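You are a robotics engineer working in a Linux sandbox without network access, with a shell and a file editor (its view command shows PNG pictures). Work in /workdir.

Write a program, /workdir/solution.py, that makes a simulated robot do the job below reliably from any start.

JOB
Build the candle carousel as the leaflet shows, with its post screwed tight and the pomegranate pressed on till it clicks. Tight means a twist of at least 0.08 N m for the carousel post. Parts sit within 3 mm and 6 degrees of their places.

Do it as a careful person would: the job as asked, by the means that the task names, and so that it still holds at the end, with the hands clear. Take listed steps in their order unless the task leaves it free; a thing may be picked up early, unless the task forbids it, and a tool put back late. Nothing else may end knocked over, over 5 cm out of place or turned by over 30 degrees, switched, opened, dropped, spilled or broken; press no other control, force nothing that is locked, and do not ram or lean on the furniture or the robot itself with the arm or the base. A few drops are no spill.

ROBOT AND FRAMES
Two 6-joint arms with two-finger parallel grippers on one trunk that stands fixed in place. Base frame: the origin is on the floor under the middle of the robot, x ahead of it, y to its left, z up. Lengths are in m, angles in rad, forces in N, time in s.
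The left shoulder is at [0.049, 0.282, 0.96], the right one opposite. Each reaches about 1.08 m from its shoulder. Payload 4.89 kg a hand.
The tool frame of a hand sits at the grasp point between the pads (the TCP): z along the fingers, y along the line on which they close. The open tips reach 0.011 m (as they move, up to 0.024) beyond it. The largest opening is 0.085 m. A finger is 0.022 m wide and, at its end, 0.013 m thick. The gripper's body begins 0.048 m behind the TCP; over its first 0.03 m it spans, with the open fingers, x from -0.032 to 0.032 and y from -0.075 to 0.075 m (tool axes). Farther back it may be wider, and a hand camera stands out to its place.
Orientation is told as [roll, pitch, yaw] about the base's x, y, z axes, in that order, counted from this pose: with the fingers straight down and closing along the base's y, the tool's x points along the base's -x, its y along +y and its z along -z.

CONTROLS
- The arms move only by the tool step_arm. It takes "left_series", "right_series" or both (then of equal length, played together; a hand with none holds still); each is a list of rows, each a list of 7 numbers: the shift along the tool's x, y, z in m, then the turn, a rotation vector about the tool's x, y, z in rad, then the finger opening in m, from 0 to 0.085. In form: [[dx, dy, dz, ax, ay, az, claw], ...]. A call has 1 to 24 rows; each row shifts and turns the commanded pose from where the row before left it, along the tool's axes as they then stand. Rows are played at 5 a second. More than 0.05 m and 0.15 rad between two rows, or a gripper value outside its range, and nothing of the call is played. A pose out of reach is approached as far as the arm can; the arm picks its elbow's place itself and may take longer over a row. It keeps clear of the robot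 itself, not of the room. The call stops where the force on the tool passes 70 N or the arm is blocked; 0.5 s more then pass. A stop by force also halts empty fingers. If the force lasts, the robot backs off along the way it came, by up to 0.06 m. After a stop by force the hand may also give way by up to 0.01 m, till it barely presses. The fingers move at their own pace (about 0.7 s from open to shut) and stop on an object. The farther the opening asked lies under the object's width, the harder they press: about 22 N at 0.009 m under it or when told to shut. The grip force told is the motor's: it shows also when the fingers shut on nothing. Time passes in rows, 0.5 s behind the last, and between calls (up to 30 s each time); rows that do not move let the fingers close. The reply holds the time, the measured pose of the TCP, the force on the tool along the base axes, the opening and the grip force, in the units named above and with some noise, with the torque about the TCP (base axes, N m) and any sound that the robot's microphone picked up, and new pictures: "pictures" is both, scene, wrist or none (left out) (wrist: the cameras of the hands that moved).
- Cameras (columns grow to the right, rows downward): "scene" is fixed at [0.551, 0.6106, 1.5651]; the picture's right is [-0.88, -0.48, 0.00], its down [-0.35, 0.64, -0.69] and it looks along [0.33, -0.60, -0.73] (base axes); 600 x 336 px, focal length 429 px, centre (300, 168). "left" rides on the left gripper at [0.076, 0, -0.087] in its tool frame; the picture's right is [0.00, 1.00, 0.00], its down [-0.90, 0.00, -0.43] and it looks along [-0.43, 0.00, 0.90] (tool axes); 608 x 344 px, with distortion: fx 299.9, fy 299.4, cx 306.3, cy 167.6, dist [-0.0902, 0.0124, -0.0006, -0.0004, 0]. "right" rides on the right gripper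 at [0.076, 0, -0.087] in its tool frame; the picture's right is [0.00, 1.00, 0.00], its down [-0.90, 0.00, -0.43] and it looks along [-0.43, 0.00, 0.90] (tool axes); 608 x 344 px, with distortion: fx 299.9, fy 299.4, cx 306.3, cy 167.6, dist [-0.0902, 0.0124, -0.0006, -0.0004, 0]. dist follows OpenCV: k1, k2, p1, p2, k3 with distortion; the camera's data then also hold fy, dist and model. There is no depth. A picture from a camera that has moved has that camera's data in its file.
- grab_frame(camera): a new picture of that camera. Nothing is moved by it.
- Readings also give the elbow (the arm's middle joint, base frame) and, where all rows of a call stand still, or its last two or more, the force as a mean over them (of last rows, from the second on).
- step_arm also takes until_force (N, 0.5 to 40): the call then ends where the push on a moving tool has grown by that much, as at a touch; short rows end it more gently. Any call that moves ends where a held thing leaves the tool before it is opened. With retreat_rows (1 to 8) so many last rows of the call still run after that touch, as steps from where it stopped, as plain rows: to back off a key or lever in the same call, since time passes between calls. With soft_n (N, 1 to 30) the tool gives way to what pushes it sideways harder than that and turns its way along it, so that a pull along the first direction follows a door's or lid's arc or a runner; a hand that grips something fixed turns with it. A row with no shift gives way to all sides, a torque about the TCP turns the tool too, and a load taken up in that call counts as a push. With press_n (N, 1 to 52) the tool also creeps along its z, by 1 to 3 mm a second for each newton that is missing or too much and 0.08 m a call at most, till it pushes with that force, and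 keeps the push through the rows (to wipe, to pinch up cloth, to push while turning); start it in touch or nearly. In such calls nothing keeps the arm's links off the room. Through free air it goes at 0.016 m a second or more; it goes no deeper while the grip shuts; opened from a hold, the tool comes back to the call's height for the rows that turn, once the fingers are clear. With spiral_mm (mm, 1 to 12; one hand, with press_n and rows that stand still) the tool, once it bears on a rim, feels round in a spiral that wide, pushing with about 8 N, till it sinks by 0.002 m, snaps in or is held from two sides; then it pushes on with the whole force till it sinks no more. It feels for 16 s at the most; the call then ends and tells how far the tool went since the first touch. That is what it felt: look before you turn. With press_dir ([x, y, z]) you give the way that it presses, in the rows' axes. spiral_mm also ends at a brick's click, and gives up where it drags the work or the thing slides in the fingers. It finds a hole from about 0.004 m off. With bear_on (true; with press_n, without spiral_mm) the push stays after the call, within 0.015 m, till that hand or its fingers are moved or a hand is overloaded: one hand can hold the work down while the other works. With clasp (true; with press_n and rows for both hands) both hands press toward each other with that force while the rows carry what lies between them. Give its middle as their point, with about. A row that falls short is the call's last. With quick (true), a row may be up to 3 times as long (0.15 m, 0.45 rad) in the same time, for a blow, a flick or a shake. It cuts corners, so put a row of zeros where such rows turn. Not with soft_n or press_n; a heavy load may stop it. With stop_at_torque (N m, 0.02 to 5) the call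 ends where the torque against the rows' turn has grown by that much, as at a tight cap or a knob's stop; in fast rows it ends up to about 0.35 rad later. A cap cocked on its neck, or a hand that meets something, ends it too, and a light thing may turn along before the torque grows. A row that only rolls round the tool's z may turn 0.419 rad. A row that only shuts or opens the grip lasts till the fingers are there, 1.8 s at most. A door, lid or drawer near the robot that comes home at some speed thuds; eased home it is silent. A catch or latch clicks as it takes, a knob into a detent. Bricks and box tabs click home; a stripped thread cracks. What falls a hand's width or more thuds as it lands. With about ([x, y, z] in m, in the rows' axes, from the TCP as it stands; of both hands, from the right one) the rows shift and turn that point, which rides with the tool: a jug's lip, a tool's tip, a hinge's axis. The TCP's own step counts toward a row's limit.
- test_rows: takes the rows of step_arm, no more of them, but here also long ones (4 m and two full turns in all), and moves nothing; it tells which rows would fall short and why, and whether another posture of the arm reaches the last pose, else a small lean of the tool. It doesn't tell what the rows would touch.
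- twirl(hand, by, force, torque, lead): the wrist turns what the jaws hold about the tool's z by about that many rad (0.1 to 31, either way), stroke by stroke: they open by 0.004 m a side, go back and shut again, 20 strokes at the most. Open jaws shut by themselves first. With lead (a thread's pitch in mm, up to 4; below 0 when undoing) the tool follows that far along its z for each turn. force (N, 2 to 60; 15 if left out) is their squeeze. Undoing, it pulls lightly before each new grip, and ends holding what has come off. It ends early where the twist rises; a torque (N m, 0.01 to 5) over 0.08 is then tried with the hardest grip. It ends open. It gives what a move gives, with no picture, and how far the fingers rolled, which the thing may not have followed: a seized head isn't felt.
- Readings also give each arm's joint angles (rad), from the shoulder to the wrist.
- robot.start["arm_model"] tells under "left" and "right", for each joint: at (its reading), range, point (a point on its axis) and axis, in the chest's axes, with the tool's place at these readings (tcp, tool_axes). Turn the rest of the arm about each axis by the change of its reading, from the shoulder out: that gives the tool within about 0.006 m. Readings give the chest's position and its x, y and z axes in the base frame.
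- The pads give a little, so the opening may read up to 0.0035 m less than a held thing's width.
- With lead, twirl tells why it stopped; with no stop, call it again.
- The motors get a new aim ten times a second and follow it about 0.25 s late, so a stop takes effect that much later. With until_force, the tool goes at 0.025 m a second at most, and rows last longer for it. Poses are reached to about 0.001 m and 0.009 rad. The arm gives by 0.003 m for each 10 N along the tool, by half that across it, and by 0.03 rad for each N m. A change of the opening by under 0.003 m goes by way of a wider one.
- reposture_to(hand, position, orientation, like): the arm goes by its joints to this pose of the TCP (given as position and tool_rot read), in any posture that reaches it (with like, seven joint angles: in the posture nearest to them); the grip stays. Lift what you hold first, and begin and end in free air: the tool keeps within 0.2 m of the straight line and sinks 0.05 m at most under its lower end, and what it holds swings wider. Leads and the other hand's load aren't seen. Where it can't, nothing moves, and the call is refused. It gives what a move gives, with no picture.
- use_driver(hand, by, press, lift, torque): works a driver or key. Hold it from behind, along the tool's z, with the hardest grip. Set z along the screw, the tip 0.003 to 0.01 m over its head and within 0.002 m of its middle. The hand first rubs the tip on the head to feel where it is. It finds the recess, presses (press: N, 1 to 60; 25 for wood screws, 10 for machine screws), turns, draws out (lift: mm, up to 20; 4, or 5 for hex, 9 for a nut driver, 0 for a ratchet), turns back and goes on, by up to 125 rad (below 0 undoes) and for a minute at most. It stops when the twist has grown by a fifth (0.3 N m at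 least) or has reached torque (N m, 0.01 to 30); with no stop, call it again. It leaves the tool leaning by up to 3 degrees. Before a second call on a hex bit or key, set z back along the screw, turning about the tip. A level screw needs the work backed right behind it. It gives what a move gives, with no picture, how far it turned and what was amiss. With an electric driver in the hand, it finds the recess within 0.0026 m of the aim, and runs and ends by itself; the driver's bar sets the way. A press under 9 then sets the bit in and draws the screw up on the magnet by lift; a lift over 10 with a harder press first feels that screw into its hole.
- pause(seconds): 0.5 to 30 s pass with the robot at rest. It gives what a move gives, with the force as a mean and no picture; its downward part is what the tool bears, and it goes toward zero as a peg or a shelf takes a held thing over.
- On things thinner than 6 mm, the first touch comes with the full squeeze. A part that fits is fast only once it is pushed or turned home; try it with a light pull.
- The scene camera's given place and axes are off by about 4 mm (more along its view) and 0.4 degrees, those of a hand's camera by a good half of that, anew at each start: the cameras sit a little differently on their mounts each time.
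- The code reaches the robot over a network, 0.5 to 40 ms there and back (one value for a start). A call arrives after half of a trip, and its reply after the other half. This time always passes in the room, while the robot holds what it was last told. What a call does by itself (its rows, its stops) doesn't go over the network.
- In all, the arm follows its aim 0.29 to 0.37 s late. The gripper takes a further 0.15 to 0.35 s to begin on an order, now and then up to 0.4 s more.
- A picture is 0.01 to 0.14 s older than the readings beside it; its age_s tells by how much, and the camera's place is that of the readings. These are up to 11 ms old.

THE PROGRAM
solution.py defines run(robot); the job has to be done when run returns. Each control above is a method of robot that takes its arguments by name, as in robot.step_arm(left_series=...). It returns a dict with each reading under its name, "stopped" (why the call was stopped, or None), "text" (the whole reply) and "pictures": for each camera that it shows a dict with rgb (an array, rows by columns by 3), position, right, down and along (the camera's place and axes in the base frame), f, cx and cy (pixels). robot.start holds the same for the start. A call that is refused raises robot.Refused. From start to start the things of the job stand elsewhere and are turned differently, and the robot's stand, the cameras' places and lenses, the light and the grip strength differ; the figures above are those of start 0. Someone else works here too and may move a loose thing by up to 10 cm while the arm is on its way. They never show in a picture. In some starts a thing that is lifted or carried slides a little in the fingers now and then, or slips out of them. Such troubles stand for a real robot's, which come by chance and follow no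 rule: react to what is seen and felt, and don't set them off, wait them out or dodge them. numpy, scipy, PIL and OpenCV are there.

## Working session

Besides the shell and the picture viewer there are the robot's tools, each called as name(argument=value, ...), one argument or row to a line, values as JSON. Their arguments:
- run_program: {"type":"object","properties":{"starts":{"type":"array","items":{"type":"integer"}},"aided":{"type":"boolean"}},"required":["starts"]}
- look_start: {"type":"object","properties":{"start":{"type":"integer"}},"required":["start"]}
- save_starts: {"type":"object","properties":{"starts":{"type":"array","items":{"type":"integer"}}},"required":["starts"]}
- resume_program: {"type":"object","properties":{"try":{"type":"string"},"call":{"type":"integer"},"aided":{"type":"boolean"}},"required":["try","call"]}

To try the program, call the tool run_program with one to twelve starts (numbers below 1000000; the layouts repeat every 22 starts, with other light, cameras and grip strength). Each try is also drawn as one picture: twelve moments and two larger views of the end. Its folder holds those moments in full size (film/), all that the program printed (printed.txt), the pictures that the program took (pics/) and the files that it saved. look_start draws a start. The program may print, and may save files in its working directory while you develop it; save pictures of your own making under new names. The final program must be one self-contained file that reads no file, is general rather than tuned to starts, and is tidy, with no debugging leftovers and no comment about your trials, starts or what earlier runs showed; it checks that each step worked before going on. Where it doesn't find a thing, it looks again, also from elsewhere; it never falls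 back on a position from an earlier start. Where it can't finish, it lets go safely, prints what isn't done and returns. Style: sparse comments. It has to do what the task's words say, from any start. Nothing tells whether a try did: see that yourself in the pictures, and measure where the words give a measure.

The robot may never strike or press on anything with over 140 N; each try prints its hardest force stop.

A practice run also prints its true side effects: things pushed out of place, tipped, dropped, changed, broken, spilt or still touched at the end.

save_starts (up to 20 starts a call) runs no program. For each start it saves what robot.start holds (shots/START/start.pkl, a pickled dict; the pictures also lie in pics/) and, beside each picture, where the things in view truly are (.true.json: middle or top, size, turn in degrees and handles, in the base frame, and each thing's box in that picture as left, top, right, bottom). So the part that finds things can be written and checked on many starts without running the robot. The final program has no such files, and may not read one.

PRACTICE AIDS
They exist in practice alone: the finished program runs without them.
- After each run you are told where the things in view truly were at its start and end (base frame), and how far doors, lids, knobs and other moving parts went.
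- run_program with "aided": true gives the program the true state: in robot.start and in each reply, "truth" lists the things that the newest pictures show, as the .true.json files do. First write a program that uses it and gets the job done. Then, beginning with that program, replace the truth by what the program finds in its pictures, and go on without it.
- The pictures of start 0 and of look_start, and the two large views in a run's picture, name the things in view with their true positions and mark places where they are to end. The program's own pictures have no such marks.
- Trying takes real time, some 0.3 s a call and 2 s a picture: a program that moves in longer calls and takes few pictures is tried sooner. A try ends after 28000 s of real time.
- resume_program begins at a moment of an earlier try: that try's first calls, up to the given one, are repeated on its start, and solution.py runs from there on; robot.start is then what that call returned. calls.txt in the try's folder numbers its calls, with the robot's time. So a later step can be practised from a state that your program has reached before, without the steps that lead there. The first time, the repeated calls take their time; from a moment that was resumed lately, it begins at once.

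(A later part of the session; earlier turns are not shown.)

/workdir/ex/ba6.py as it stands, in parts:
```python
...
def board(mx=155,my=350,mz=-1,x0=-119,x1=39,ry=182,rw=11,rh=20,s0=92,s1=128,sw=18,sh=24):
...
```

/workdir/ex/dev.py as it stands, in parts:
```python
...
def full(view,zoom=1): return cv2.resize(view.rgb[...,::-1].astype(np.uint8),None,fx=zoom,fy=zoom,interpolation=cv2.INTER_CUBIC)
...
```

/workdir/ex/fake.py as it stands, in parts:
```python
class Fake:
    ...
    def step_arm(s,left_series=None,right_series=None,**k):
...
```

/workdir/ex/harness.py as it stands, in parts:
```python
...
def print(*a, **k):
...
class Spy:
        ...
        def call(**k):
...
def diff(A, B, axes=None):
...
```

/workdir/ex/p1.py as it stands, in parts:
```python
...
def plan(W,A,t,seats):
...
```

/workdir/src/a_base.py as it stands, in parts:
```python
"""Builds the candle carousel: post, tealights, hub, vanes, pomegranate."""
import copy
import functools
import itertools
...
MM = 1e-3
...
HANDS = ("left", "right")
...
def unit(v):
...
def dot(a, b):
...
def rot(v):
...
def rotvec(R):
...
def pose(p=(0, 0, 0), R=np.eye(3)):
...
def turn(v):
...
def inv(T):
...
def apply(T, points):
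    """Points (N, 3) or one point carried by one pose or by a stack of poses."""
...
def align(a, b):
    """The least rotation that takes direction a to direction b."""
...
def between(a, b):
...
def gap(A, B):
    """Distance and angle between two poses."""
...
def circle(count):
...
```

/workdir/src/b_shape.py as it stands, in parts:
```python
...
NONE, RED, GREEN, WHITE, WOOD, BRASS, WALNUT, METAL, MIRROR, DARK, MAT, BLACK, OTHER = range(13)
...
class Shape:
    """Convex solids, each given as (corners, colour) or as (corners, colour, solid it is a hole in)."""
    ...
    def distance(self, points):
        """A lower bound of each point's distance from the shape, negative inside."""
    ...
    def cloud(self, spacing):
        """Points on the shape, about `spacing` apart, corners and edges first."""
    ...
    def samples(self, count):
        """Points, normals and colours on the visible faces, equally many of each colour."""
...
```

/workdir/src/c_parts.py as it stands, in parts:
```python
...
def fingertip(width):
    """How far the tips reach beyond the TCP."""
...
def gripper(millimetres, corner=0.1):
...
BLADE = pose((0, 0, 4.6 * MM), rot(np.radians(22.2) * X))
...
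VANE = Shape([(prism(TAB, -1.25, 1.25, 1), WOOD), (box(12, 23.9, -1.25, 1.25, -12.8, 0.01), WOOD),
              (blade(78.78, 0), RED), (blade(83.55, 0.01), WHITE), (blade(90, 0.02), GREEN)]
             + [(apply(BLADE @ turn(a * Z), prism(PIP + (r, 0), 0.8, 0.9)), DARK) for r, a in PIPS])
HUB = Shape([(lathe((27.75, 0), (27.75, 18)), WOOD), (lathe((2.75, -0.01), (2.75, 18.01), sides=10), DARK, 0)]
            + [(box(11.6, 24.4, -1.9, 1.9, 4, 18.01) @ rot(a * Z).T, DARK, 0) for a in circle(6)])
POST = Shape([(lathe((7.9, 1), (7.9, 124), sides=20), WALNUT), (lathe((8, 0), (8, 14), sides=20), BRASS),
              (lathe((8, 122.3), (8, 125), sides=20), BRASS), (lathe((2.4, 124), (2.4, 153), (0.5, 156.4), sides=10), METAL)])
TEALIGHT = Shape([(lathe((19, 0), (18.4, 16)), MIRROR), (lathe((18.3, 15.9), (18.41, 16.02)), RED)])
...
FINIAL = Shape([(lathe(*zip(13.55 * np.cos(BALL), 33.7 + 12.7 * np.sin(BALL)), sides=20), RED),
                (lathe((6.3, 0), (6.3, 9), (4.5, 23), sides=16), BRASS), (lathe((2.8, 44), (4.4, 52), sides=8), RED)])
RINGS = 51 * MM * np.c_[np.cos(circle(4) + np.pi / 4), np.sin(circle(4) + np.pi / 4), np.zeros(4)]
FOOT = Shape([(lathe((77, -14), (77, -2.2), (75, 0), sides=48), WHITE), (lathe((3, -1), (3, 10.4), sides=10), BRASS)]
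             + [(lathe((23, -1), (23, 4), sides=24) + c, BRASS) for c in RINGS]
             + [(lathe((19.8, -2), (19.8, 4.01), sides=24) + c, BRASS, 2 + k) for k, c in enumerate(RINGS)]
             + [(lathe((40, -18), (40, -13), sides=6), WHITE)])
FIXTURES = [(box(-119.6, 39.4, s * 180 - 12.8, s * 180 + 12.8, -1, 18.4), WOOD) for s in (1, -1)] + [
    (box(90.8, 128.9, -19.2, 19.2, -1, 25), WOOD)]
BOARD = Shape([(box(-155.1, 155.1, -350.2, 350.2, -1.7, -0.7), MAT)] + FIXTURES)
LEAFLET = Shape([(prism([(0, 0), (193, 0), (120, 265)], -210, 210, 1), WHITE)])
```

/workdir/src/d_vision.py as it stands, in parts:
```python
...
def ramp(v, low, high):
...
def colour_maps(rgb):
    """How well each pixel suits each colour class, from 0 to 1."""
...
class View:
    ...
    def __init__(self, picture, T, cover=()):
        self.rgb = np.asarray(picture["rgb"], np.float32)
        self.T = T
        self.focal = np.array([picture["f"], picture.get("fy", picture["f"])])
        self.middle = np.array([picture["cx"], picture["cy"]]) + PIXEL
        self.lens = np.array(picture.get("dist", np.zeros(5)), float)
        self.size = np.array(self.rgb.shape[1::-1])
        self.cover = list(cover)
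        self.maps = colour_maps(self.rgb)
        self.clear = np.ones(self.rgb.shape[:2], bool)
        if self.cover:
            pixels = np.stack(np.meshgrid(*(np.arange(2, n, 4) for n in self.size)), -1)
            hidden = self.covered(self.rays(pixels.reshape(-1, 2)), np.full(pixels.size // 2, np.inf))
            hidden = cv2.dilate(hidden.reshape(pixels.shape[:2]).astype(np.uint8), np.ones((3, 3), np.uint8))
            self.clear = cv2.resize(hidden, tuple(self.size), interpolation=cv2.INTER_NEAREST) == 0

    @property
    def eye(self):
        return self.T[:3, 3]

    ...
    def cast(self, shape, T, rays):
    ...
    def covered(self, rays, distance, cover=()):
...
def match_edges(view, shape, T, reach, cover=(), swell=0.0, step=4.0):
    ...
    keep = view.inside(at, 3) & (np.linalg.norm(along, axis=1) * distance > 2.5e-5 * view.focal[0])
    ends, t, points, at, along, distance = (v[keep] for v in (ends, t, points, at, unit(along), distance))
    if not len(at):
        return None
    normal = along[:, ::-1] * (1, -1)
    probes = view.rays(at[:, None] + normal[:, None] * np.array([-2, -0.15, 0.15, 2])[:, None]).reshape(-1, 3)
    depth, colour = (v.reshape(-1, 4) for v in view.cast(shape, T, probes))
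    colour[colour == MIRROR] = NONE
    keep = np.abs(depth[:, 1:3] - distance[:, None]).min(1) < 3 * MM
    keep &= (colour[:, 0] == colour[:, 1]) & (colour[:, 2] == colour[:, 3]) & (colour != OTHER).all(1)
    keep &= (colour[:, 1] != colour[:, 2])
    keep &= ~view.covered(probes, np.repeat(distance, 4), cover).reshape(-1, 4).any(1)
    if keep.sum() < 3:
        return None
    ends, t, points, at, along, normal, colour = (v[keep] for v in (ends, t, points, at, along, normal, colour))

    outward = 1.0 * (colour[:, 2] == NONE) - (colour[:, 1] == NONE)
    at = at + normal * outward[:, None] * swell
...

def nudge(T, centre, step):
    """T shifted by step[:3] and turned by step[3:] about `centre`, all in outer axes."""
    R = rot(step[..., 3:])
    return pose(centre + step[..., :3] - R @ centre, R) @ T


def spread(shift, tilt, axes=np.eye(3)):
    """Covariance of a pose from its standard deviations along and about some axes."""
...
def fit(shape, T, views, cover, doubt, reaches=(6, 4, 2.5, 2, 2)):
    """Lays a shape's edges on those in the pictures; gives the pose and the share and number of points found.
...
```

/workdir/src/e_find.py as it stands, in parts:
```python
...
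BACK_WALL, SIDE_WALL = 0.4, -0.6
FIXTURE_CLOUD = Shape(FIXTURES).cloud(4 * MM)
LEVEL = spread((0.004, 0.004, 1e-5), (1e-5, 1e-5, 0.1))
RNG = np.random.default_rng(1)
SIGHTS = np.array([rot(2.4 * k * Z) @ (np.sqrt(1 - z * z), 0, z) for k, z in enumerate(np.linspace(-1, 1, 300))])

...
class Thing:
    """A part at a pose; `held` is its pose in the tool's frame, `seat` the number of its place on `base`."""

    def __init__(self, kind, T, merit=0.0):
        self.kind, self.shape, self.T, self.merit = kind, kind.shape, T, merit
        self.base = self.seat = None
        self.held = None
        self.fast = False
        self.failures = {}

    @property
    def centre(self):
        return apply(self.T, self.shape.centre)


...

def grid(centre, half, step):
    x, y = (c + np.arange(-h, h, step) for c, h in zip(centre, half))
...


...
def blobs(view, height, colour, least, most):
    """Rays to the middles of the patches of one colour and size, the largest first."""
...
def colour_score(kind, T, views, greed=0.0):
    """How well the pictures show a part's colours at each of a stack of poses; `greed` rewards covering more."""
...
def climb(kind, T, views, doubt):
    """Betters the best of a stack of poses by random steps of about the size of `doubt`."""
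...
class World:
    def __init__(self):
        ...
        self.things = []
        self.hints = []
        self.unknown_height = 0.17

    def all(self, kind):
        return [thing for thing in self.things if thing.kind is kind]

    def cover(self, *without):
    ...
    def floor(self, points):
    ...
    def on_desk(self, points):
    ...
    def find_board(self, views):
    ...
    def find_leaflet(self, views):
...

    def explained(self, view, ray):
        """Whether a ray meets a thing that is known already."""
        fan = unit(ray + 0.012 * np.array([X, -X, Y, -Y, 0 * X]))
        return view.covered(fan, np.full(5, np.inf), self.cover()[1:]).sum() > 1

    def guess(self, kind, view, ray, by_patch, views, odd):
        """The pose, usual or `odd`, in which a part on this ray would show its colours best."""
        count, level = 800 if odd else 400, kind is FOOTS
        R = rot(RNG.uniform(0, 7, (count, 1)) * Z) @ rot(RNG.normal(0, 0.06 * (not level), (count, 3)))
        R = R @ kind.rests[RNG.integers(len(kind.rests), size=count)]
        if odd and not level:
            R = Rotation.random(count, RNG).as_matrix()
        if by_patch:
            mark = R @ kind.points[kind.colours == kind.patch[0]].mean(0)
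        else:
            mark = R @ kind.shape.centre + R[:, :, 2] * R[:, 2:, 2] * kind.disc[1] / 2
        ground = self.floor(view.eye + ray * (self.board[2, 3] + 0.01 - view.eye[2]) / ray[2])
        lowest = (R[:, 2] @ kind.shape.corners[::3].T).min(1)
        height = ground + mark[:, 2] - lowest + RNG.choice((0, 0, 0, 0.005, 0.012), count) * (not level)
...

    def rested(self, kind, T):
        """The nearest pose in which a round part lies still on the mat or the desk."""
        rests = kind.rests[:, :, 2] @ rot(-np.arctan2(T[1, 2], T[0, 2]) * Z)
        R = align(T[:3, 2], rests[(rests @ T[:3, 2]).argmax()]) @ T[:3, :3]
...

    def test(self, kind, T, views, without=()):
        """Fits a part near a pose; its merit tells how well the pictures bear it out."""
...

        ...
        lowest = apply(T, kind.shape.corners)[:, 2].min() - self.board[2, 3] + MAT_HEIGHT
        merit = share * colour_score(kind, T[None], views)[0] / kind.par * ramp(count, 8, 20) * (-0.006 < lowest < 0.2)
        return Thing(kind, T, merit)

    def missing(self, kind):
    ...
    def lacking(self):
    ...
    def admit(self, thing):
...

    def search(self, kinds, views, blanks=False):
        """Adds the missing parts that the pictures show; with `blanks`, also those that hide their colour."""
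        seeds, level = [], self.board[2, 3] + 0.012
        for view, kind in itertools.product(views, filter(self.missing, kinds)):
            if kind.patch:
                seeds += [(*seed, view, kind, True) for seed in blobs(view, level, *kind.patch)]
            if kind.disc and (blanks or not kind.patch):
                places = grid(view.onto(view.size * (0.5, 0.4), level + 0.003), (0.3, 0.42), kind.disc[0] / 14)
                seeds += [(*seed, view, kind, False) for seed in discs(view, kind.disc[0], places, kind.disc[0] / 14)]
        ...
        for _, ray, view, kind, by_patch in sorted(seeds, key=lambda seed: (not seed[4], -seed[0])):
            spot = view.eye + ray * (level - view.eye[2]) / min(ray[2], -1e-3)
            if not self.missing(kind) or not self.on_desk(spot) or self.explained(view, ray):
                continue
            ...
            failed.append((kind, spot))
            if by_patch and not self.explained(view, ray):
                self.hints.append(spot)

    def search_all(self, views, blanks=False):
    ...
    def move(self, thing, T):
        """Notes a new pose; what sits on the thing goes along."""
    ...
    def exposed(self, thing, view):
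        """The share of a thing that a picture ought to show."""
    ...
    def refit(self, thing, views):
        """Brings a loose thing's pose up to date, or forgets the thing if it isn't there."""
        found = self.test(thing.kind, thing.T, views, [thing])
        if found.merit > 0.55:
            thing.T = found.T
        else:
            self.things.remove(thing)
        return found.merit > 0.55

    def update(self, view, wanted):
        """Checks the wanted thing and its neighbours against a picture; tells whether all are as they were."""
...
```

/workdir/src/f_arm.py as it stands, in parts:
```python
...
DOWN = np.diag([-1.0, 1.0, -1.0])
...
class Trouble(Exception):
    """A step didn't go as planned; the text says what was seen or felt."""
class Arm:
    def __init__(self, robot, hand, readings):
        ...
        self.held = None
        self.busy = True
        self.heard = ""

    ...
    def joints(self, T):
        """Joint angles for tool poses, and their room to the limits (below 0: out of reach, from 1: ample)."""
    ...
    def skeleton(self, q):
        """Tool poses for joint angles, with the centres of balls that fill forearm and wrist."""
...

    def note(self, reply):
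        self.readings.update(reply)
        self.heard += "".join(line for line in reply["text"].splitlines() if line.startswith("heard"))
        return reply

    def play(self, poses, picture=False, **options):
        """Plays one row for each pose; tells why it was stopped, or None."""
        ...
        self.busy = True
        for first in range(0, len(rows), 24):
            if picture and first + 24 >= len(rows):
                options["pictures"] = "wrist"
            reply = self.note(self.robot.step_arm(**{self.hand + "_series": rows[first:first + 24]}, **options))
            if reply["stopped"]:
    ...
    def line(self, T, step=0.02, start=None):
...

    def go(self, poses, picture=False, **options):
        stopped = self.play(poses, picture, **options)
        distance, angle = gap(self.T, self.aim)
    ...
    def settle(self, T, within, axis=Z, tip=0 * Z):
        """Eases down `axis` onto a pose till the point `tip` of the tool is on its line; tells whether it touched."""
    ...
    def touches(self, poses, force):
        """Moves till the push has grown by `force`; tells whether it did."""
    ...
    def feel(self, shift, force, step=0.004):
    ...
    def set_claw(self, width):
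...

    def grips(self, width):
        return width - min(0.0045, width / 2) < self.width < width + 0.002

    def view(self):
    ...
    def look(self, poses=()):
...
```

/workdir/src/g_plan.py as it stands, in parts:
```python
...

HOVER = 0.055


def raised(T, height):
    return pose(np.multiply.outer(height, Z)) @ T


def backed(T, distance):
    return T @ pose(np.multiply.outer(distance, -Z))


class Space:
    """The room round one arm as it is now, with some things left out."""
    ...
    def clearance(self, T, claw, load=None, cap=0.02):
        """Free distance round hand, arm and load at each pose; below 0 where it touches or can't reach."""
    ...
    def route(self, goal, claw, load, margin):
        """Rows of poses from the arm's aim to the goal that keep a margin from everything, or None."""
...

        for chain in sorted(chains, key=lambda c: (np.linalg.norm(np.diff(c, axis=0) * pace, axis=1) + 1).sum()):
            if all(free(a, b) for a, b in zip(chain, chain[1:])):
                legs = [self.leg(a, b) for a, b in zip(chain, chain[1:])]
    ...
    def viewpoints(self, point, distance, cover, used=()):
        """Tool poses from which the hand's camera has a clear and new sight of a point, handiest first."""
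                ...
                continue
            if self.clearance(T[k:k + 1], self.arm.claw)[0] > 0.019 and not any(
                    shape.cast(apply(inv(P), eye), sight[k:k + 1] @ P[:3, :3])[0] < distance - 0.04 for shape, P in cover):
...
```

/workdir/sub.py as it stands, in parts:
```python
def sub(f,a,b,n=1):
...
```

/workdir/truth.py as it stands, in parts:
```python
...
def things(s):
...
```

```bash
cd /workdir; mkdir -p old; cp -r src old/src17; cd src; git mv 2>/dev/null; 
mv d_vision.py e_vision.py; mv e_find.py f_find.py.tmp; mv f_arm.py g_arm.py; mv g_plan.py h_plan.py; mv f_find.py.tmp f_find.py; rm h_grips.py
cat >> a_base.py <<'E'
def raised(T, height):
    return pose(np.multiply.outer(height, Z)) @ T


def backed(T, distance):
    return T @ pose(np.multiply.outer(distance, -Z))


def nudge(T, centre, step):
    """T shifted by step[:3] and turned by step[3:] about `centre`, all in outer axes."""
    R = rot(step[3:])
    return pose(centre + step[:3] - R @ centre, R) @ T


E
cat > d_kinds.py <<'E'


# ---------------------------------------------------------------- grips, seats and sorts of parts

OVERHAND = rot(np.pi * X)
SPINS = turn(circle(180)[:, None] * Z)
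SIGHTS = np.array([rot(2.4 * k * Z) @ (np.sqrt(1 - z * z), 0, z) for k, z in enumerate(np.linspace(-1, 1, 300))])
VANE_CLOUD = VANE.cloud(3 * MM)
PEG = np.array([0.018, 0, -0.0128])
DROOP = nudge(np.eye(4), VANE.centre, np.array([0, 0, 0, 0, 0.06, 0]))
THREAD = 0.004


class Grips:
    """Ways to take a part at one width: the tool's pose in the part's frame before and after closing, and a cost."""

    def __init__(self, width, margin, *ways):
        self.width, self.opening = width * MM, (width + 2 * margin) * MM
        self.before, self.after, self.cost = map(np.array, zip(*itertools.chain(*ways)))


def grasp(point, R, width, depth=5, aside=0):
    """The tool's pose with the pads' ends `depth` beyond a point (all in mm)."""
    return pose(np.multiply(point, MM) - R @ (aside * MM, 0, fingertip(width * MM) - depth * MM), R)


def round_grips(width, lowest, pitches, side=np.eye(4)):
    for pitch in np.radians(pitches):
        aside = -5 * np.sign(pitch) * (abs(pitch) > 0.3)
        height = lowest + 5 * np.cos(pitch) + (11 - abs(aside)) * abs(np.sin(pitch))
        T = side @ grasp((0, 0, height), OVERHAND @ rot(pitch * Y), width, aside=aside)
        yield T, T, 0.5 * pitch ** 2


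def disc_spares(shape, width, lowest):
    sides = np.eye(4), pose(2 * shape.centre, OVERHAND)
    return [Grips(width, 7, *(round_grips(width, lowest, range(-60, 91, 15), side) for side in sides))]


def stem_grips(height, width, depth, pitches, best=0.0):
    for pitch in np.radians(pitches):
        T = grasp((0, 0, height), OVERHAND @ rot(pitch * Y), width, depth)
        yield T, T, 0.6 * (pitch - best) ** 2 * (best is not None) + 1 / depth


def clear_of_vane(T, opening):
    poses = backed(T, np.array([0, 0.006, 0.012, 0.03]))
    return gripper(round(opening)).clearance(poses, VANE_CLOUD, 0.002).min() > 0.0008


def tab_grips():
    """Grips on a vane's tab that keep clear of the hub; those that come askew right a lying vane as they close."""
    for x, pitch, flip in itertools.product((23, 30), np.radians((-30, -15, 0, 15, 30, 45)), (0, 1)):
        for z in range(8, 18):
            T = grasp((x, 0, z), rot(flip * np.pi * Z) @ OVERHAND @ rot(pitch * Y), 2.5)
            if clear_of_vane(T, 15) and apply(T, gripper(3).corners)[:, 2].min() > 0.003:
                for skew in (0, 0.2, 0.4, 0.6):
                    before = nudge(T, 0.013 * Z, np.array([0, 0, 0, skew, 0, 0]))
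                    yield before, T, pitch ** 2 + 1.5 * flip + 0.03 * z + 6 * skew ** 2
                break


def vane_spares(width, frame, line, points):
    """Grips on a vane from all round a closing line."""
    ways = [grasp(apply(frame, np.multiply(point, MM)) / MM, frame[:3, :3] @ align(Y, sign * line) @ rot(pitch * Y), width)
            for point in points for sign in (1, -1) for pitch in circle(24)]
    return Grips(width, 6, [(T, T, 0) for T in ways if clear_of_vane(T, width + 12)])


class Joint:
    """Where a sort of part sits on its base; how deep it goes in, its play at the mouth and its slack once in (mm)."""

    def __init__(self, base, seats, depth, play, slack, push):
        self.base, self.seats, self.push = base, seats, push
        self.depth, self.play, self.slack = depth * MM, np.multiply(play, MM), slack * MM


class Kind:
    """A sort of part. `rests` are the (roll, pitch) in which it is handy, `falls` others in which it may lie.

    A `patch` (colour, least and most mm2) or a `disc` (radius, thickness) betrays it; `twins` are moves that leave it
    looking much the same; `par` is how well a picture usually bears it out. `spares` are grips to shift it with."""

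    def __init__(self, name, shape, count, par, rests=((0, 0),), falls=(), patch=None, disc=None, twins=(),
                 joint=None, grips=None, spares=()):
        self.name, self.shape, self.count, self.par = name, shape, count, par
        self.patch, self.disc, self.twins = patch, disc, twins
        self.joint, self.grips, self.spares = joint, grips, spares
        self.lies = Rotation.from_euler("xy", [*rests, *falls], degrees=True).as_matrix()
        self.rests = self.lies[:len(rests)]
        self.cloud = shape.cloud(max(3 * MM, shape.radius / 18))
        self.points, normals, self.colours = shape.samples(30)
        facing = []
        for eye in shape.centre + 0.3 * SIGHTS:
            rays = self.points - eye
            seen = shape.cast(eye, unit(rays))[0] > np.linalg.norm(rays, axis=1) - MM
            facing.append(seen * np.abs(dot(unit(rays), normals)))
        self.facing = np.array(facing)


LEAFLETS = Kind("leaflet", LEAFLET, 1, 1)
FOOTS = Kind("foot", FOOT, 1, 0.38, disc=(0.077, 0.018), twins=[SPINS[:45]])
POSTS = Kind("post", POST, 1, 0.48, [(0, 0), (0, 90)], patch=(WALNUT, 500, 3000),
             joint=Joint(FOOTS, pose([(0, 0, 0)]), 10.4, (1, 1), 5, push=8),
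             grips=Grips(16, 10, stem_grips(110, 16, 14, range(-30, 31, 15)), stem_grips(110, 16, 5, (-60, -45, 45, 60))),
             spares=[Grips(16, 10, stem_grips(70, 16, 5, range(30, 151, 15), np.pi / 2),
                           stem_grips(70, 16, 5, range(-150, -29, 15), -np.pi / 2))])
TEALIGHTS = Kind("tealight", TEALIGHT, 4, 0.85, falls=[(0, 90), (0, 180)], patch=(RED, 60, 1500), disc=(0.019, 0.016),
                 joint=Joint(FOOTS, pose(RINGS), 4, (0.9, 0.9), 3, push=5),
                 grips=Grips(38, 7, round_grips(38, 6, (-30, -20, -10, 0, 10, 20, 30, 45, 60))),
                 spares=disc_spares(TEALIGHT, 38, 4))
HUBS = Kind("hub", HUB, 1, 0.82, falls=[(0, 90), (0, 180)], disc=(0.028, 0.018),
            twins=[SPINS[:30], pose(2 * HUB.centre, OVERHAND) @ SPINS[:30]],
            joint=Joint(POSTS, pose([0.125 * Z]), 31.4, (2, 2), 3, push=8),
            grips=Grips(55.5, 7, round_grips(55.5, 4, range(-30, 61, 15))), spares=disc_spares(HUB, 55.5, 4))
VANES = Kind("vane", VANE, 6, 0.77, [(-23, 14), (-23, 14), (-22, 5), (0, 4)], [(135, 0), (154, 16), (-81, -15), (-105, -18)],
             patch=(GREEN, 15, 900), twins=[BLADE @ turn([np.pi * X]) @ inv(BLADE)],
             joint=Joint(HUBS, pose(0.018 * Z, rot(circle(6)[:, None] * Z)), 12.8, (1.3, 0.6), 5, push=5),
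             grips=Grips(2.5, 6.25, tab_grips()),
             spares=[vane_spares(2.5, np.eye(4), Y, [(18, 0, 13), (30, 0, 15), (43, 0, 15), (18, 0, -7)]),
                     vane_spares(1.7, BLADE, Z, [(66, 12, 0), (66, -12, 0), (78, 0, 0)]),
                     vane_spares(37.7, np.eye(4), X, [(30.85, 0, 13), (30.85, 0, 15)])])
FINIALS = Kind("pomegranate", FINIAL, 1, 0.58, [(0, 0), (0, 77)], patch=(RED, 150, 900),
               joint=Joint(HUBS, pose([0.021 * Z]), 10.4, (2, 2), 4, push=10),
               grips=Grips(27, 7, stem_grips(33.7, 27, 8, range(-60, 61, 15), -0.3)),
               spares=[Grips(27, 7, stem_grips(33.7, 27, 8, range(-135, 136, 15)))])
STEPS = (POSTS, TEALIGHTS, HUBS, VANES, FINIALS)


def spun(kind, T, count=24):
    """For each of a stack of poses, those that are as good for a part of this kind."""
    return T[:, None] @ turn(circle(1 if kind is VANES else count)[:, None] * Z)


def offset(kind, A, B):
    """How far a part's ends lie apart between two poses; a round part's turn about its axis doesn't count."""
    ends = kind.shape.corners if kind is VANES else kind.shape.corners * Z
    return np.linalg.norm(apply(A, ends) - apply(B, ends), axis=1).max()


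class Thing:
    """A part at a pose: loose, `held` (its pose in the tool's frame), or in seat number `seat` of `base`."""

    def __init__(self, kind, T, merit=0.0):
        self.kind, self.shape, self.T, self.merit = kind, kind.shape, T, merit
        self.base = self.seat = self.held = None
        self.fast = False
        self.tries = 0
        self.tried = collections.Counter()

    @property
    def centre(self):
        return apply(self.T, self.shape.centre)

    def seated(self):
        """Its pose if it sits as it should, turned about its axis as it is now."""
        seat = raised(self.base.T @ self.kind.joint.seats[self.seat], THREAD * (not self.fast))
        if self.kind is VANES:
            return seat @ DROOP
        return pose(seat[:3, 3], align(self.T[:3, 2], seat[:3, 2]) @ self.T[:3, :3])
E
cd ..; python - <<'E'
from sub import sub
sub('a','import copy\n','import collections\nimport copy\n')
sub('d'," ** 2 * (best is not None) + 1 / depth"," ** 2 + 4 / depth")
sub('e','''def nudge(T, centre, step):
    """T shifted by step[:3] and turned by step[3:] about `centre`, all in outer axes."""
    R = rot(step[..., 3:])
    return pose(centre + step[..., :3] - R @ centre, R) @ T


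''','')
sub('e','''        self.cover = list(cover)
        self.maps = colour_maps(self.rgb)
        self.clear = np.ones(self.rgb.shape[:2], bool)
        if self.cover:
            pixels = np.stack(np.meshgrid(*(np.arange(2, n, 4) for n in self.size)), -1)
            hidden = self.covered(self.rays(pixels.reshape(-1, 2)), np.full(pixels.size // 2, np.inf))
            hidden = cv2.dilate(hidden.reshape(pixels.shape[:2]).astype(np.uint8), np.ones((3, 3), np.uint8))
            self.clear = cv2.resize(hidden, tuple(self.size), interpolation=cv2.INTER_NEAREST) == 0
''','''        self.maps = colour_maps(self.rgb)
        self.cover = []
        self.block(*cover)

    def block(self, *cover):
        self.cover += cover
        pixels = np.stack(np.meshgrid(*(np.arange(2, n, 4) for n in self.size)), -1)
        hidden = self.covered(self.rays(pixels.reshape(-1, 2)), np.full(pixels.size // 2, np.inf))
        hidden = cv2.dilate(hidden.reshape(pixels.shape[:2]).astype(np.uint8), np.ones((3, 3), np.uint8))
        self.clear = cv2.resize(hidden, tuple(self.size), interpolation=cv2.INTER_NEAREST) == 0
''')
sub('e','''    keep = np.abs(depth[:, 1:3] - distance[:, None]).min(1) < 3 * MM
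''','''    beyond = depth[:, 1:3] - distance[:, None]
    keep = (beyond.max(1) > -3 * MM) & (np.abs(beyond).min(1) < 10 * MM)
''')
s=open('src/f_find.py').read()
a=s.index('SIGHTS = '); b=s.index('def grid(')
s=s[:a]+'\n\n'+s[b:]
open('src/f_find.py','w').write('\n\n'+s)
sub('f','''FIXTURE_CLOUD = Shape(FIXTURES).cloud(4 * MM)
''','''FIXTURE_CLOUD = RACKS.cloud(4 * MM)
HOLDER = pose(0.11 * X)
''')
sub('c','''BOARD = Shape(''','''RACKS = Shape(FIXTURES)
BOARD = Shape(''')
sub('f','''        self.hints = []
        self.unknown_height = 0.17

    def all(self, kind):
        return [thing for thing in self.things if thing.kind is kind]
''','''        self.last_seen = None

    @property
    def unknown_height(self):
        """How high something may stand that isn't accounted for."""
        return 0.0 if self.all(FOOTS) and self.all(POSTS) else 0.21 if self.built() else 0.17

    def all(self, kind):
        return [thing for thing in self.things if thing.kind is kind]

    def built(self):
        return [thing for thing in self.things if thing.base]

    def base(self, kind):
        return self.all(kind.joint.base)[0]

    def free_seats(self, kind):
        taken = [thing.seat for thing in self.all(kind) if thing.base]
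        return [k for k in range(kind.count) if k not in taken]

    def forget(self, thing):
        self.things.remove(thing)
        self.last_seen = np.r_[thing.centre[:2], self.board[2, 3]]
''')
sub('f','''    def explained(self, view, ray):
        """Whether a ray meets a thing that is known already."""
        fan = unit(ray + 0.012 * np.array([X, -X, Y, -Y, 0 * X]))
        return view.covered(fan, np.full(5, np.inf), self.cover()[1:]).sum() > 1
''','''    def explained(self, view, ray, by_patch):
        """Whether a ray meets a known thing that may look like a part."""
        fan = unit(ray + 0.012 * np.array([X, -X, Y, -Y, 0 * X]))
        return view.covered(fan, np.full(5, np.inf), self.cover(*self.all(FOOTS) * by_patch)[1:]).sum() > 1

    def spot(self, view, ray):
        return view.eye + ray * (self.board[2, 3] + 0.012 - view.eye[2]) / min(ray[2], -1e-3)

    def oddities(self, view):
        """Places on the desk where a picture shows red or green that nothing known accounts for."""
        rays = [ray for colour in (RED, GREEN) for _, ray in blobs(view, self.board[2, 3], colour, 20, 3000)]
        return [self.spot(view, ray) for ray in rays if self.on_desk(self.spot(view, ray)) and not self.explained(view, ray, True)]
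''')
sub('f','''        R = R @ kind.rests[RNG.integers(len(kind.rests), size=count)]
        if odd and not level:
            R = Rotation.random(count, RNG).as_matrix()
''','''        R = R @ RNG.choice(kind.lies if odd else kind.rests, count)
        if odd and not level:
            R[::2] = Rotation.random(count // 2, RNG).as_matrix()
''')
sub('f','''        count, level = 800 if odd else 400, kind is FOOTS''','''        count, level = 1600 if odd else 400, kind is FOOTS''')
sub('f','''        ground = self.floor(view.eye + ray * (self.board[2, 3] + 0.01 - view.eye[2]) / ray[2])
''','''        ground = self.floor(self.spot(view, ray))
''')
sub('f','''        rests = kind.rests[:, :, 2] @''','''        rests = kind.lies[:, :, 2] @''')
sub('f','''        merit = share * colour_score(kind, T[None], views)[0] / kind.par * ramp(count, 8, 20) * (-0.006 < lowest < 0.2)
        return Thing(kind, T, merit)
''','''        buried = np.mean(RACKS.distance(apply(inv(self.board) @ T, kind.cloud)) < 0)
        merit = share * colour_score(kind, T[None], views)[0] / kind.par * ramp(count, 8, 20)
        return Thing(kind, T, merit * (-0.006 < lowest < 0.2 and buried < 0.27))
''')
sub('f','''        seeds, level = [], self.board[2, 3] + 0.012
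        for view, kind in''','''        seeds, level = [], self.board[2, 3] + 0.012
        for kind in filter(self.missing, kinds):
            for T in self.places(kind):
                if colour_score(kind, T[None], views)[0] > 0.35:
                    self.admit(self.test(kind, T, views))
        for view, kind in''')
sub('f','''    def search(self, kinds''','''    def places(self, kind):
        """The holder and the free seats in which a part may stand."""
        bases = [base for base in self.things if kind.joint and base.kind is kind.joint.base and (base.base or base.kind is FOOTS)]
        seats = [base.T @ kind.joint.seats[k] for base in bases for k in self.free_seats(kind)]
        return [self.board @ HOLDER, *(raised(T, THREAD) for T in seats)] if kind is POSTS else seats

    def search(self, kinds''')
sub('f','''            spot = view.eye + ray * (level - view.eye[2]) / min(ray[2], -1e-3)
            if not self.missing(kind) or not self.on_desk(spot) or self.explained(view, ray):''','''            spot = self.spot(view, ray)
            if not self.missing(kind) or not self.on_desk(spot) or self.explained(view, ray, by_patch):''')
sub('f','''            if by_patch and not self.explained(view, ray):
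                self.hints.append(spot)
''','')
sub('f','''        if found.merit > 0.55:
            thing.T = found.T
        else:
            self.things.remove(thing)
        return found.merit > 0.55
''','''        if found.merit > 0.45:
            thing.T = found.T
        else:
            self.forget(thing)
        return found.merit > 0.45
''')
open('src/f_find.py','a').write('''
    def wound(self, hub, view):
        """The seated hub's pose, turned to where a picture shows its slots and its vanes."""
        T = hub.seated() @ np.roll(SPINS, 15, 0)[:30]
        T = T[colour_score(HUBS, T, [view], 1).argmax()] @ SPINS[::30]
        score = np.r_[0.25, np.zeros(5)]
        for vane in (thing for thing in self.all(VANES) if thing.base):
            score += colour_score(VANES, T @ VANES.joint.seats[vane.seat] @ DROOP, [view])
        return T[score.argmax()]

    def track(self, base, view):
        """Brings the pose of the foot, the post or the hub up to date; tells whether the picture showed it."""
        if base.kind is HUBS:
            start, doubt = self.wound(base, view), spread((0.003, 0.003, 1e-4), (0.002, 0.002, 0.08))
        else:
            start, doubt = base.seated() if base.base else base.T, LEVEL
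        T, share, _ = fit(base.shape, start, [view], self.cover(base), doubt, (7, 5, 3, 2, 2))
        if share > 0.7 * base.kind.par:
            self.move(base, T)
        return share > 0.7 * base.kind.par

    def sits(self, thing, view):
        """Whether a picture shows a part in its seat."""
        for hub in (other for other in (thing, thing.base) if other.kind is HUBS):
            self.track(hub, view)
        seat, centre = thing.seated(), thing.shape.centre
        T, share, _ = fit(thing.shape, seat, [view], self.cover(thing), spread(0.002, 0.06))
        near = np.linalg.norm(apply(T, centre) - apply(seat, centre)) < thing.kind.joint.slack
        return share > 0.6 * thing.kind.par and near and between(T[:3, 2], seat[:3, 2]) < 0.14
''')

# arm
sub('g','''        self.held = None
        self.busy = True
        self.heard''','''        self.held = self.grips = None
        self.busy = True
        self.heard''')
sub('g','''    @property
    def force(self):
        return np.array(self.readings[self.hand + "_contact_force"])
''','''    @property
    def load(self):
        return self.held and (self.held.shape, self.held.held)
''')
sub('g','''    def note(self, reply):
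        self.readings.update(reply)
''','''    def call(self, control, **arguments):
        self.busy = True
        try:
            reply = control(**arguments)
        except self.robot.Refused as refusal:
            raise Trouble(f"the robot refused: {refusal}") from refusal
        self.readings.update(reply)
        if self.held:
            self.held.T = self.T @ self.held.held
''')
sub('g','''        self.busy = True
        for first in''','''        for first in''')
sub('g','''            reply = self.note(self.robot.step_arm(**{self.hand + "_series": rows[first:first + 24]}, **options))''','''            reply = self.call(self.robot.step_arm, **{self.hand + "_series": rows[first:first + 24]}, **options)''')
sub('g','''    def grips(self, width):
        return width - min(0.0045, width / 2) < self.width < width + 0.002
''','''    def empty(self):
        return self.width < self.grips.width - min(0.0045, self.grips.width / 2)
''')
sub('g','''    def go(self, poses, picture=False, **options):
        stopped = self.play(poses, picture, **options)''','''    def go(self, poses, picture=False):
        stopped = self.play(poses, picture)''')
# plan
sub('h','''HOVER = 0.055


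def raised(T, height):
    return pose(np.multiply.outer(height, Z)) @ T


def backed(T, distance):
    return T @ pose(np.multiply.outer(distance, -Z))
''','''HOVER = 0.055
STEEPEST = 1.13
DROP_MARGIN = 0.024
''')
sub('h','''        for chain in sorted(chains, key=lambda c: (np.linalg.norm(np.diff(c, axis=0) * pace, axis=1) + 1).sum()):
''','''        def effort(chain):
            over_floor = load and not self.world.on_desk(self.arm.skeleton(chain)[0][:, :3, 3]).all()
            return (np.linalg.norm(np.diff(chain, axis=0) * pace, axis=1) + 1).sum() + 20 * bool(over_floor)

        for chain in sorted(chains, key=effort):
''')
sub('h','self.clearance(T[k:k + 1], self.arm.claw)[0]','self.clearance(T[k:k + 1], self.arm.claw, self.arm.load)[0]')
s=open('src/h_plan.py').read().rstrip('\n')+'''

    def rate(self, tools, paths, claw, load=None):
        """For each stack of equally good tool poses, the least cost of working at one, and that pose."""
        T = tools.reshape(-1, 4, 4)
        paths = [T, *paths(T)]
        room = np.min([self.arm.joints(P)[1] for P in paths], axis=0)
        least = np.where(room > 0.1, 0.015, 0)
        for P in paths:
            alive = least > 0.0015
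            least[alive] = np.minimum(least[alive], self.clearance(P[alive], claw, load, 0.015))
        cost = 2 * (1 - np.minimum(room, 1)) ** 2 + 0.5 * (1 + T[:, 2, 2]) + 0.05 * np.abs(self.arm.joints(T)[0][:, 5])
        cost = np.where(least > 0.0015, cost + 0.012 / np.maximum(least, 1e-4) - 0.8, np.inf).reshape(tools.shape[:-2])
        return cost.min(-1), np.take_along_axis(tools, cost.argmin(-1)[..., None, None, None], -3)[..., 0, :, :]

    def rate_picks(self, thing, grips):
        """Costs and tool poses of taking a part with each grip."""
        def paths(tools):
            lifted = pose(way_out(thing)) @ tools
            return backed(tools, 0.015), backed(tools, 0.035), backed(tools, HOVER), lifted, backed(lifted, 0.03)

        cost, tools = self.rate(spun(thing.kind, thing.T[None]) @ grips.before[:, None], paths, grips.opening)
        askew = np.abs(grips.before - grips.after).max((1, 2)) > 1e-6
        return np.where(askew & (thing.T[2, 1] > -0.2), np.inf, cost + grips.cost), tools

    def rate_seats(self, kind, holds):
        """Costs and tool poses, by hold and free seat, of putting a part in; a hold is the tool in the part's frame."""
        def paths(tools):
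            return raised(tools, depth), raised(tools, depth + 0.03), backed(tools, 0.02), backed(tools, HOVER)

        seats, depth = self.world.base(kind).T @ kind.joint.seats[self.world.free_seats(kind)], kind.joint.depth
        first, index = np.unique(holds.round(9), axis=0, return_index=True, return_inverse=True)[1:]
        cost, tools = self.rate(spun(kind, seats) @ holds[first, None, None], paths, kind.grips.width + 0.006)
        return cost[index.ravel()], tools[index.ravel()]

    def resting_place(self):
        """A tool pose just over a free spot of the mat, with the load as nearly in a handy rest as can be; or None."""
        thing, claw = self.arm.held, self.arm.grips.width + DROP_MARGIN
        spots = apply(self.world.board, grid((0, 0, 0), (0.09, 0.29), 0.029).reshape(-1, 3))
        free = np.minimum(self.tree.query(spots + 0.01 * Z)[0], 0.09)
        spots = spots[np.argsort(0.1 * np.linalg.norm(spots - self.arm.base, axis=1) - free)[:12]]
        body = np.vstack([apply(thing.held, thing.shape.corners), gripper(round(claw / MM)).corners])
        R = min(thing.kind.rests @ thing.held[:3, :3].T, key=lambda R: R[2, 2])
        for lean in np.linspace(STEEPEST, 0.4, 5):
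            leaning = rot(unit(np.cross(Z, R[:, 2])) * max(between(R[:, 2], -Z) - lean, 0)) @ R
            shift = -leaning @ apply(thing.held, thing.shape.centre)
            shift[2] = 0.008 - (body @ leaning[2]).min()
            tools = pose(spots[:, None], rot(circle(24)[:, None] * Z)) @ pose(shift, leaning)
            cost, tools = self.rate(tools, lambda T: (raised(T, 0.04), backed(T, HOVER)), claw, self.arm.load)
            if cost.min() < np.inf:
                return tools[(cost + 0.05 * np.arange(len(cost))).argmin()]
        return None


def way_out(thing):
    """The shift that frees a part from where it lies."""
    return {POSTS: 0.032, VANES: 0.016}.get(thing.kind, 0.008) * thing.T[:3, 2] if thing.T[2, 2] > 0.98 else 0.008 * Z
'''
open('src/h_plan.py','w').write('\n'+s)
E
cat > src/i_job.py <<'E'


# ---------------------------------------------------------------- the job

SURVEY = ((-0.07, 0.3), (0.15, 0.31), (0.15, 0.1), (-0.07, 0.1))
HOPS = ((0, 0), (0, 1), (0, -1), (1, 0), (-1, 0), (0, 2), (0, -2), (1, 1), (-1, -1), (1, -1), (-1, 1), (2, 0), (-2, 0))
TIGHT = 0.12
TRIES = 5
PATIENCE = 30


class NoWay(Trouble):
    """No free way leads there; nothing has moved."""


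class Job:
    def __init__(self, robot):
        readings = dict(robot.start)
        self.arms = [Arm(robot, hand, readings) for hand in HANDS]
        self.world = World()

    # ---- getting about

    def other(self, arm):
        return self.arms[arm is self.arms[0]]

    def space(self, arm, *without, now=False):
        other = self.other(arm)
        return Space(self.world, arm, other, other.T if now else other.rest, without)

    def way(self, arm, goals):
        space = self.space(arm, now=True)
        for margin, goal in itertools.product((0.018, 0.008, 0.003), goals):
            rows = space.route(goal, arm.claw, arm.load, margin)
            if rows:
                return rows
        raise NoWay(f"no free way for the {arm.hand} hand")

    def park(self, arm):
        if arm.busy:
            arm.go(self.way(arm, [arm.rest]))
            arm.busy = False

    def travel(self, arm, goals):
        """Goes to the first goal that can be reached and gives the picture from there."""
        self.park(self.other(arm))
        return arm.look(self.way(arm, goals))

    def inspect(self, point, distance, used=(), arms=()):
        """A picture of a point from a place not used yet, or None."""
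        arms = arms or [arm for arm in self.arms if arm.held] or self.arms
        for arm in sorted(arms, key=lambda arm: np.linalg.norm(arm.base - point) - 0.1 * arm.busy):
            sights = list(itertools.islice(self.space(arm).viewpoints(point, distance, used), 5))
            if sights:
                with contextlib.suppress(NoWay):
                    return self.travel(arm, sights)
        return None

    # ---- finding the parts

    def survey(self):
        world, views = self.world, [arm.view() for arm in self.arms]
        for arm, view in zip(self.arms, views):
            arm.calibrate([view])
        while not world.find_board(views):
            if len(views) > 4:
                raise Trouble("the mat wasn't found")
            views += [arm.look(arm.line(raised(arm.aim, 0.04) @ turn(0.15 * Y))) for arm in self.arms]
        world.find_leaflet(views)
        close = []
        for arm, first in zip(self.arms[::-1], views[1::-1]):
            own = [self.inspect(apply(world.board, (x, y * arm.side, 0)), 0.36, arms=[arm]) for x, y in SURVEY]
            own = [view for view in own if view]
            arm.calibrate([first, *own])
            close += own
        world.find_board(close or views)
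        world.find_leaflet(views + close)
        world.search_all(views + close)
        self.look_around([spot for view in close for spot in world.oddities(view)])

    def look_around(self, hints):
        """Looks for the missing parts: at the hints and at odd patches, each from two sides, then all over the desk."""
        world, views, aims = self.world, [], []
        spots = apply(world.board, grid((0.1, -0.08, 0), (0.2, 0.45), 0.17).reshape(-1, 3))
        spots = sorted(spots, key=lambda spot: min((np.linalg.norm(spot - hint) for hint in hints), default=0))
        while spots and world.lacking() and len(aims) < 40:
            hints = [hint for hint in hints if sum(np.linalg.norm(hint - aim) < 0.04 for aim in aims) < 2]
            aims.append(hints[0] if hints else spots.pop(0))
            view = self.inspect(aims[-1], max(0.24 if hints else 0.32, 0.19 + world.unknown_height), views)
            if view:
                views.append(view)
                world.search_all(views[-2:], blanks=len(views) > 1)
                hints = world.oddities(view) + hints
        world.last_seen = None

    def find_foot(self):
        """Looks for the foot anew; what is built on it has gone along with it."""
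        world, foot = self.world, self.world.all(FOOTS)[0]
        world.forget(foot)
        try:
            self.look_around([world.last_seen])
        finally:
            for found in world.all(FOOTS):
                world.things.remove(found)
                world.move(foot, min(found.T @ SPINS[::45], key=lambda T: gap(T, foot.T)[1]))
            world.things.append(foot)

    # ---- taking a part

    def options(self, thing, direct):
        """Ways to take a part, for its seat or else to lay it down better, as (cost, arm, grips, number, tool pose)."""
        kind, found = thing.kind, []
        for arm, grips in itertools.product(self.arms, [kind.grips] if direct else [kind.grips, *kind.spares]):
            cost, tools = self.space(arm, thing).rate_picks(thing, grips)
            which = np.flatnonzero(cost < np.inf)
            if not direct:
                lean = np.arccos(np.clip(-kind.rests[:, 2] @ grips.after[:, :3, 2].T, -1, 1)).min(0)
                cost += 5 * np.maximum(lean - STEEPEST, 0)
            elif len(which):
                cost[which] += self.space(arm, thing, self.world.base(kind)).rate_seats(kind, grips.after[which])[0].min(1)
            found += [(cost[k] + thing.tried[arm.hand, grips, k] - 0.2 * arm.busy, arm, grips, k, tools[k])
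                      for k in which if cost[k] < np.inf]
        return sorted(found, key=itemgetter(0))

    def fetch(self, kind):
        """Takes a loose part, by choice the nearest to the foot; one that can't go straight to a seat is shifted."""
        foot = self.world.all(FOOTS)[0]
        loose = sorted((t for t in self.world.all(kind) if not t.base), key=lambda t: np.linalg.norm(t.centre - foot.centre))
        plans = sorted(itertools.product(loose, (True, False)), key=lambda plan: plan[0].tries if plan[1] else 2.5)
        for thing, direct in plans:
            for _, arm, grips, k, tool in self.options(thing, direct)[:8]:
                try:
                    if self.take(arm, thing, grips, k, tool):
                        thing.tries = 0 if direct else TRIES
                    return
                except NoWay:
                    thing.tried[arm.hand, grips, k] += 3
        raise Trouble(f"no grip suits a {kind.name}")

    def take(self, arm, thing, grips, k, tool):
        """Takes a part, unless the picture from above it shows that the plan needs making anew."""
        arm.claw, arm.grips, name = grips.opening, grips, thing.kind.name
        if not self.world.update(self.travel(arm, [backed(tool, HOVER)]), thing):
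            return False
        thing.tried[arm.hand, grips, k] += 1
        thing.tries += 1
        tool = min(spun(thing.kind, thing.T[None], 360)[0] @ grips.before[k], key=lambda T: gap(T, tool)[1])
        touched = arm.touches(arm.line(backed(tool, 0.03), 0.005), 4) or arm.settle(tool, 0.0008, -tool[:3, 2])
        if touched and gap(arm.T, tool)[0] > 0.002:
            arm.withdraw()
            raise Trouble(f"the fingers met something on their way to a {name}")
        arm.set_claw(grips.width - 0.01)
        width = arm.width
        if arm.empty() or width > grips.width + 0.005:
            arm.set_claw(grips.opening)
            arm.withdraw()
            raise Trouble(f"the fingers closed to {width / MM:.1f} mm on a {name}")
        error = inv(arm.T) @ tool
        error = pose(error[:3, 3] * (1, 0, 1), rot(rotvec(error[:3, :3]) * Y))
        arm.held, thing.held = thing, error @ inv(grips.after[k]) @ grips.before[k] @ inv(tool) @ thing.T
        if arm.feel(way_out(thing), 12):
            arm.let_go(0.006)
            raise Trouble(f"a {name} is stuck")
        arm.go(arm.line(backed(arm.aim, 0.03)))
        return True

    def lay_down(self, arm):
        thing, tool = arm.held, self.space(arm).resting_place()
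        if tool is None:
            raise Trouble(f"there is no room to lay the {thing.kind.name} down")
        self.travel(arm, [raised(tool, 0.04)])
        arm.feel(-0.047 * Z, 2, 0.003)
        thing.tries, thing.tried = 0, collections.Counter()
        self.world.refit(thing, [arm.let_go(DROP_MARGIN)])

    # ---- putting it in its place

    def sight_load(self, arm, view):
        """Measures how the part sits in the fingers, which let it slide and swing in their plane only."""
        thing, axes = arm.held, arm.T[:3, :3]
        kind, sway = thing.kind, 0.03 if thing.kind is FINIALS else 0.002
        loose = spread((0.004, 0.0004, 0.003), (sway, 0.15, sway), axes)

        def attempt(T, doubt, favour=1.0):
            T, share, count = fit(thing.shape, T, [view], (), doubt, (10, 6, 4, 2.5, 2, 2))
            return favour * share * count, T, share

        tried = [attempt(thing.T, loose)]
        if kind is not VANES:
            tried.append(attempt(thing.T, spread((0.002, 0.0004, 1e-5), 1e-5, axes), 1.5))
        if max(tried, key=itemgetter(0))[2] < 0.8 * kind.par:
            tried.append(attempt(climb(kind, thing.T[None], [view], loose), loose, 0.9))
        _, T, share = max(tried, key=itemgetter(0))
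        if share < 0.5 * kind.par:
            raise Trouble(f"the {kind.name} isn't seen where the fingers should hold it")
        thing.T, thing.held = T, inv(arm.T) @ T
        view.block((thing.shape, T))

    def deliver(self, arm):
        thing, world = arm.held, self.world
        kind, joint, base = thing.kind, thing.kind.joint, world.base(thing.kind)
        thing.tries += 1
        cost, tools = self.space(arm, base).rate_seats(kind, inv(thing.held)[None])
        if cost.min() == np.inf:
            thing.tries = TRIES
            raise Trouble(f"the {kind.name} can't be put in as it is held")
        seat, tool = world.free_seats(kind)[cost.argmin()], tools[0, cost.argmin()]

        def home():
            poses = spun(kind, base.T[None] @ joint.seats[seat], 360)[0] @ inv(thing.held)
            return min(poses, key=lambda T: gap(T, tool)[1])

        aside = raised(tool, joint.depth + 0.03) @ pose(np.outer((0.05, -0.05, 0), Y) * (-1) ** thing.tries)
        view = self.travel(arm, aside[self.space(arm).clearance(aside, arm.claw, arm.load) > (0.012, 0.012, 0)])
        self.sight_load(arm, view)
        if not world.track(base, view):
            if thing.tries > 1:
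                self.find_foot()
            raise Trouble(f"the {base.kind.name} isn't seen where it was")
        if np.greater(gap(home(), tool), (0.006, 0.1)).any():
            return
        self.sight_load(arm, arm.look(arm.line(raised(home(), joint.depth + 0.03))))
        if not self.insert(arm, home(), base.T @ joint.seats[seat]):
            thing.tries += 1
            arm.go(arm.line(raised(arm.aim, 0.03)))
            raise Trouble(f"the {kind.name} didn't go in")
        thing.base, thing.seat, thing.fast, thing.tries = base, seat, kind is not POSTS, 0
        self.verify(thing, arm.let_go(0.006))

    def insert(self, arm, home, seat):
        """Lowers the held part into its seat; where it lands on the rim, it is lifted and tried a little aside."""
        thing, kind, joint = arm.held, arm.held.kind, arm.held.kind.joint
        tip = apply(thing.held, PEG * (kind is VANES))
        hops, felt, arm.heard = list(HOPS), False, ""

        def height():
            return apply(arm.T, tip)[2] - apply(home, tip)[2]

        while hops:
            above = pose(seat[:3, :2] @ (hops.pop(0) * joint.play)) @ raised(home, joint.depth + 0.002)
            if not arm.settle(above, 0.00035, Z, tip):
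                arm.feel(-0.0055 * Z, 2, 0.001)
            if height() < joint.depth - 0.0012 or kind is FINIALS:
                arm.feel(-(height() + 0.002 + 0.0003 * joint.push) * Z, joint.push, 0.0015)
            if "snap" in arm.heard if kind is FINIALS else height() < 0.0018 + THREAD * (kind is POSTS):
                return True
            if height() > joint.depth + 0.0012 and not felt:
                # The rim tells the one thing that the camera can't: how far away the part is.
                ray = apply(arm.T, tip) - apply(arm.T, arm.camera[:3, 3])
                shift = ray / ray[2] * (joint.depth - height())
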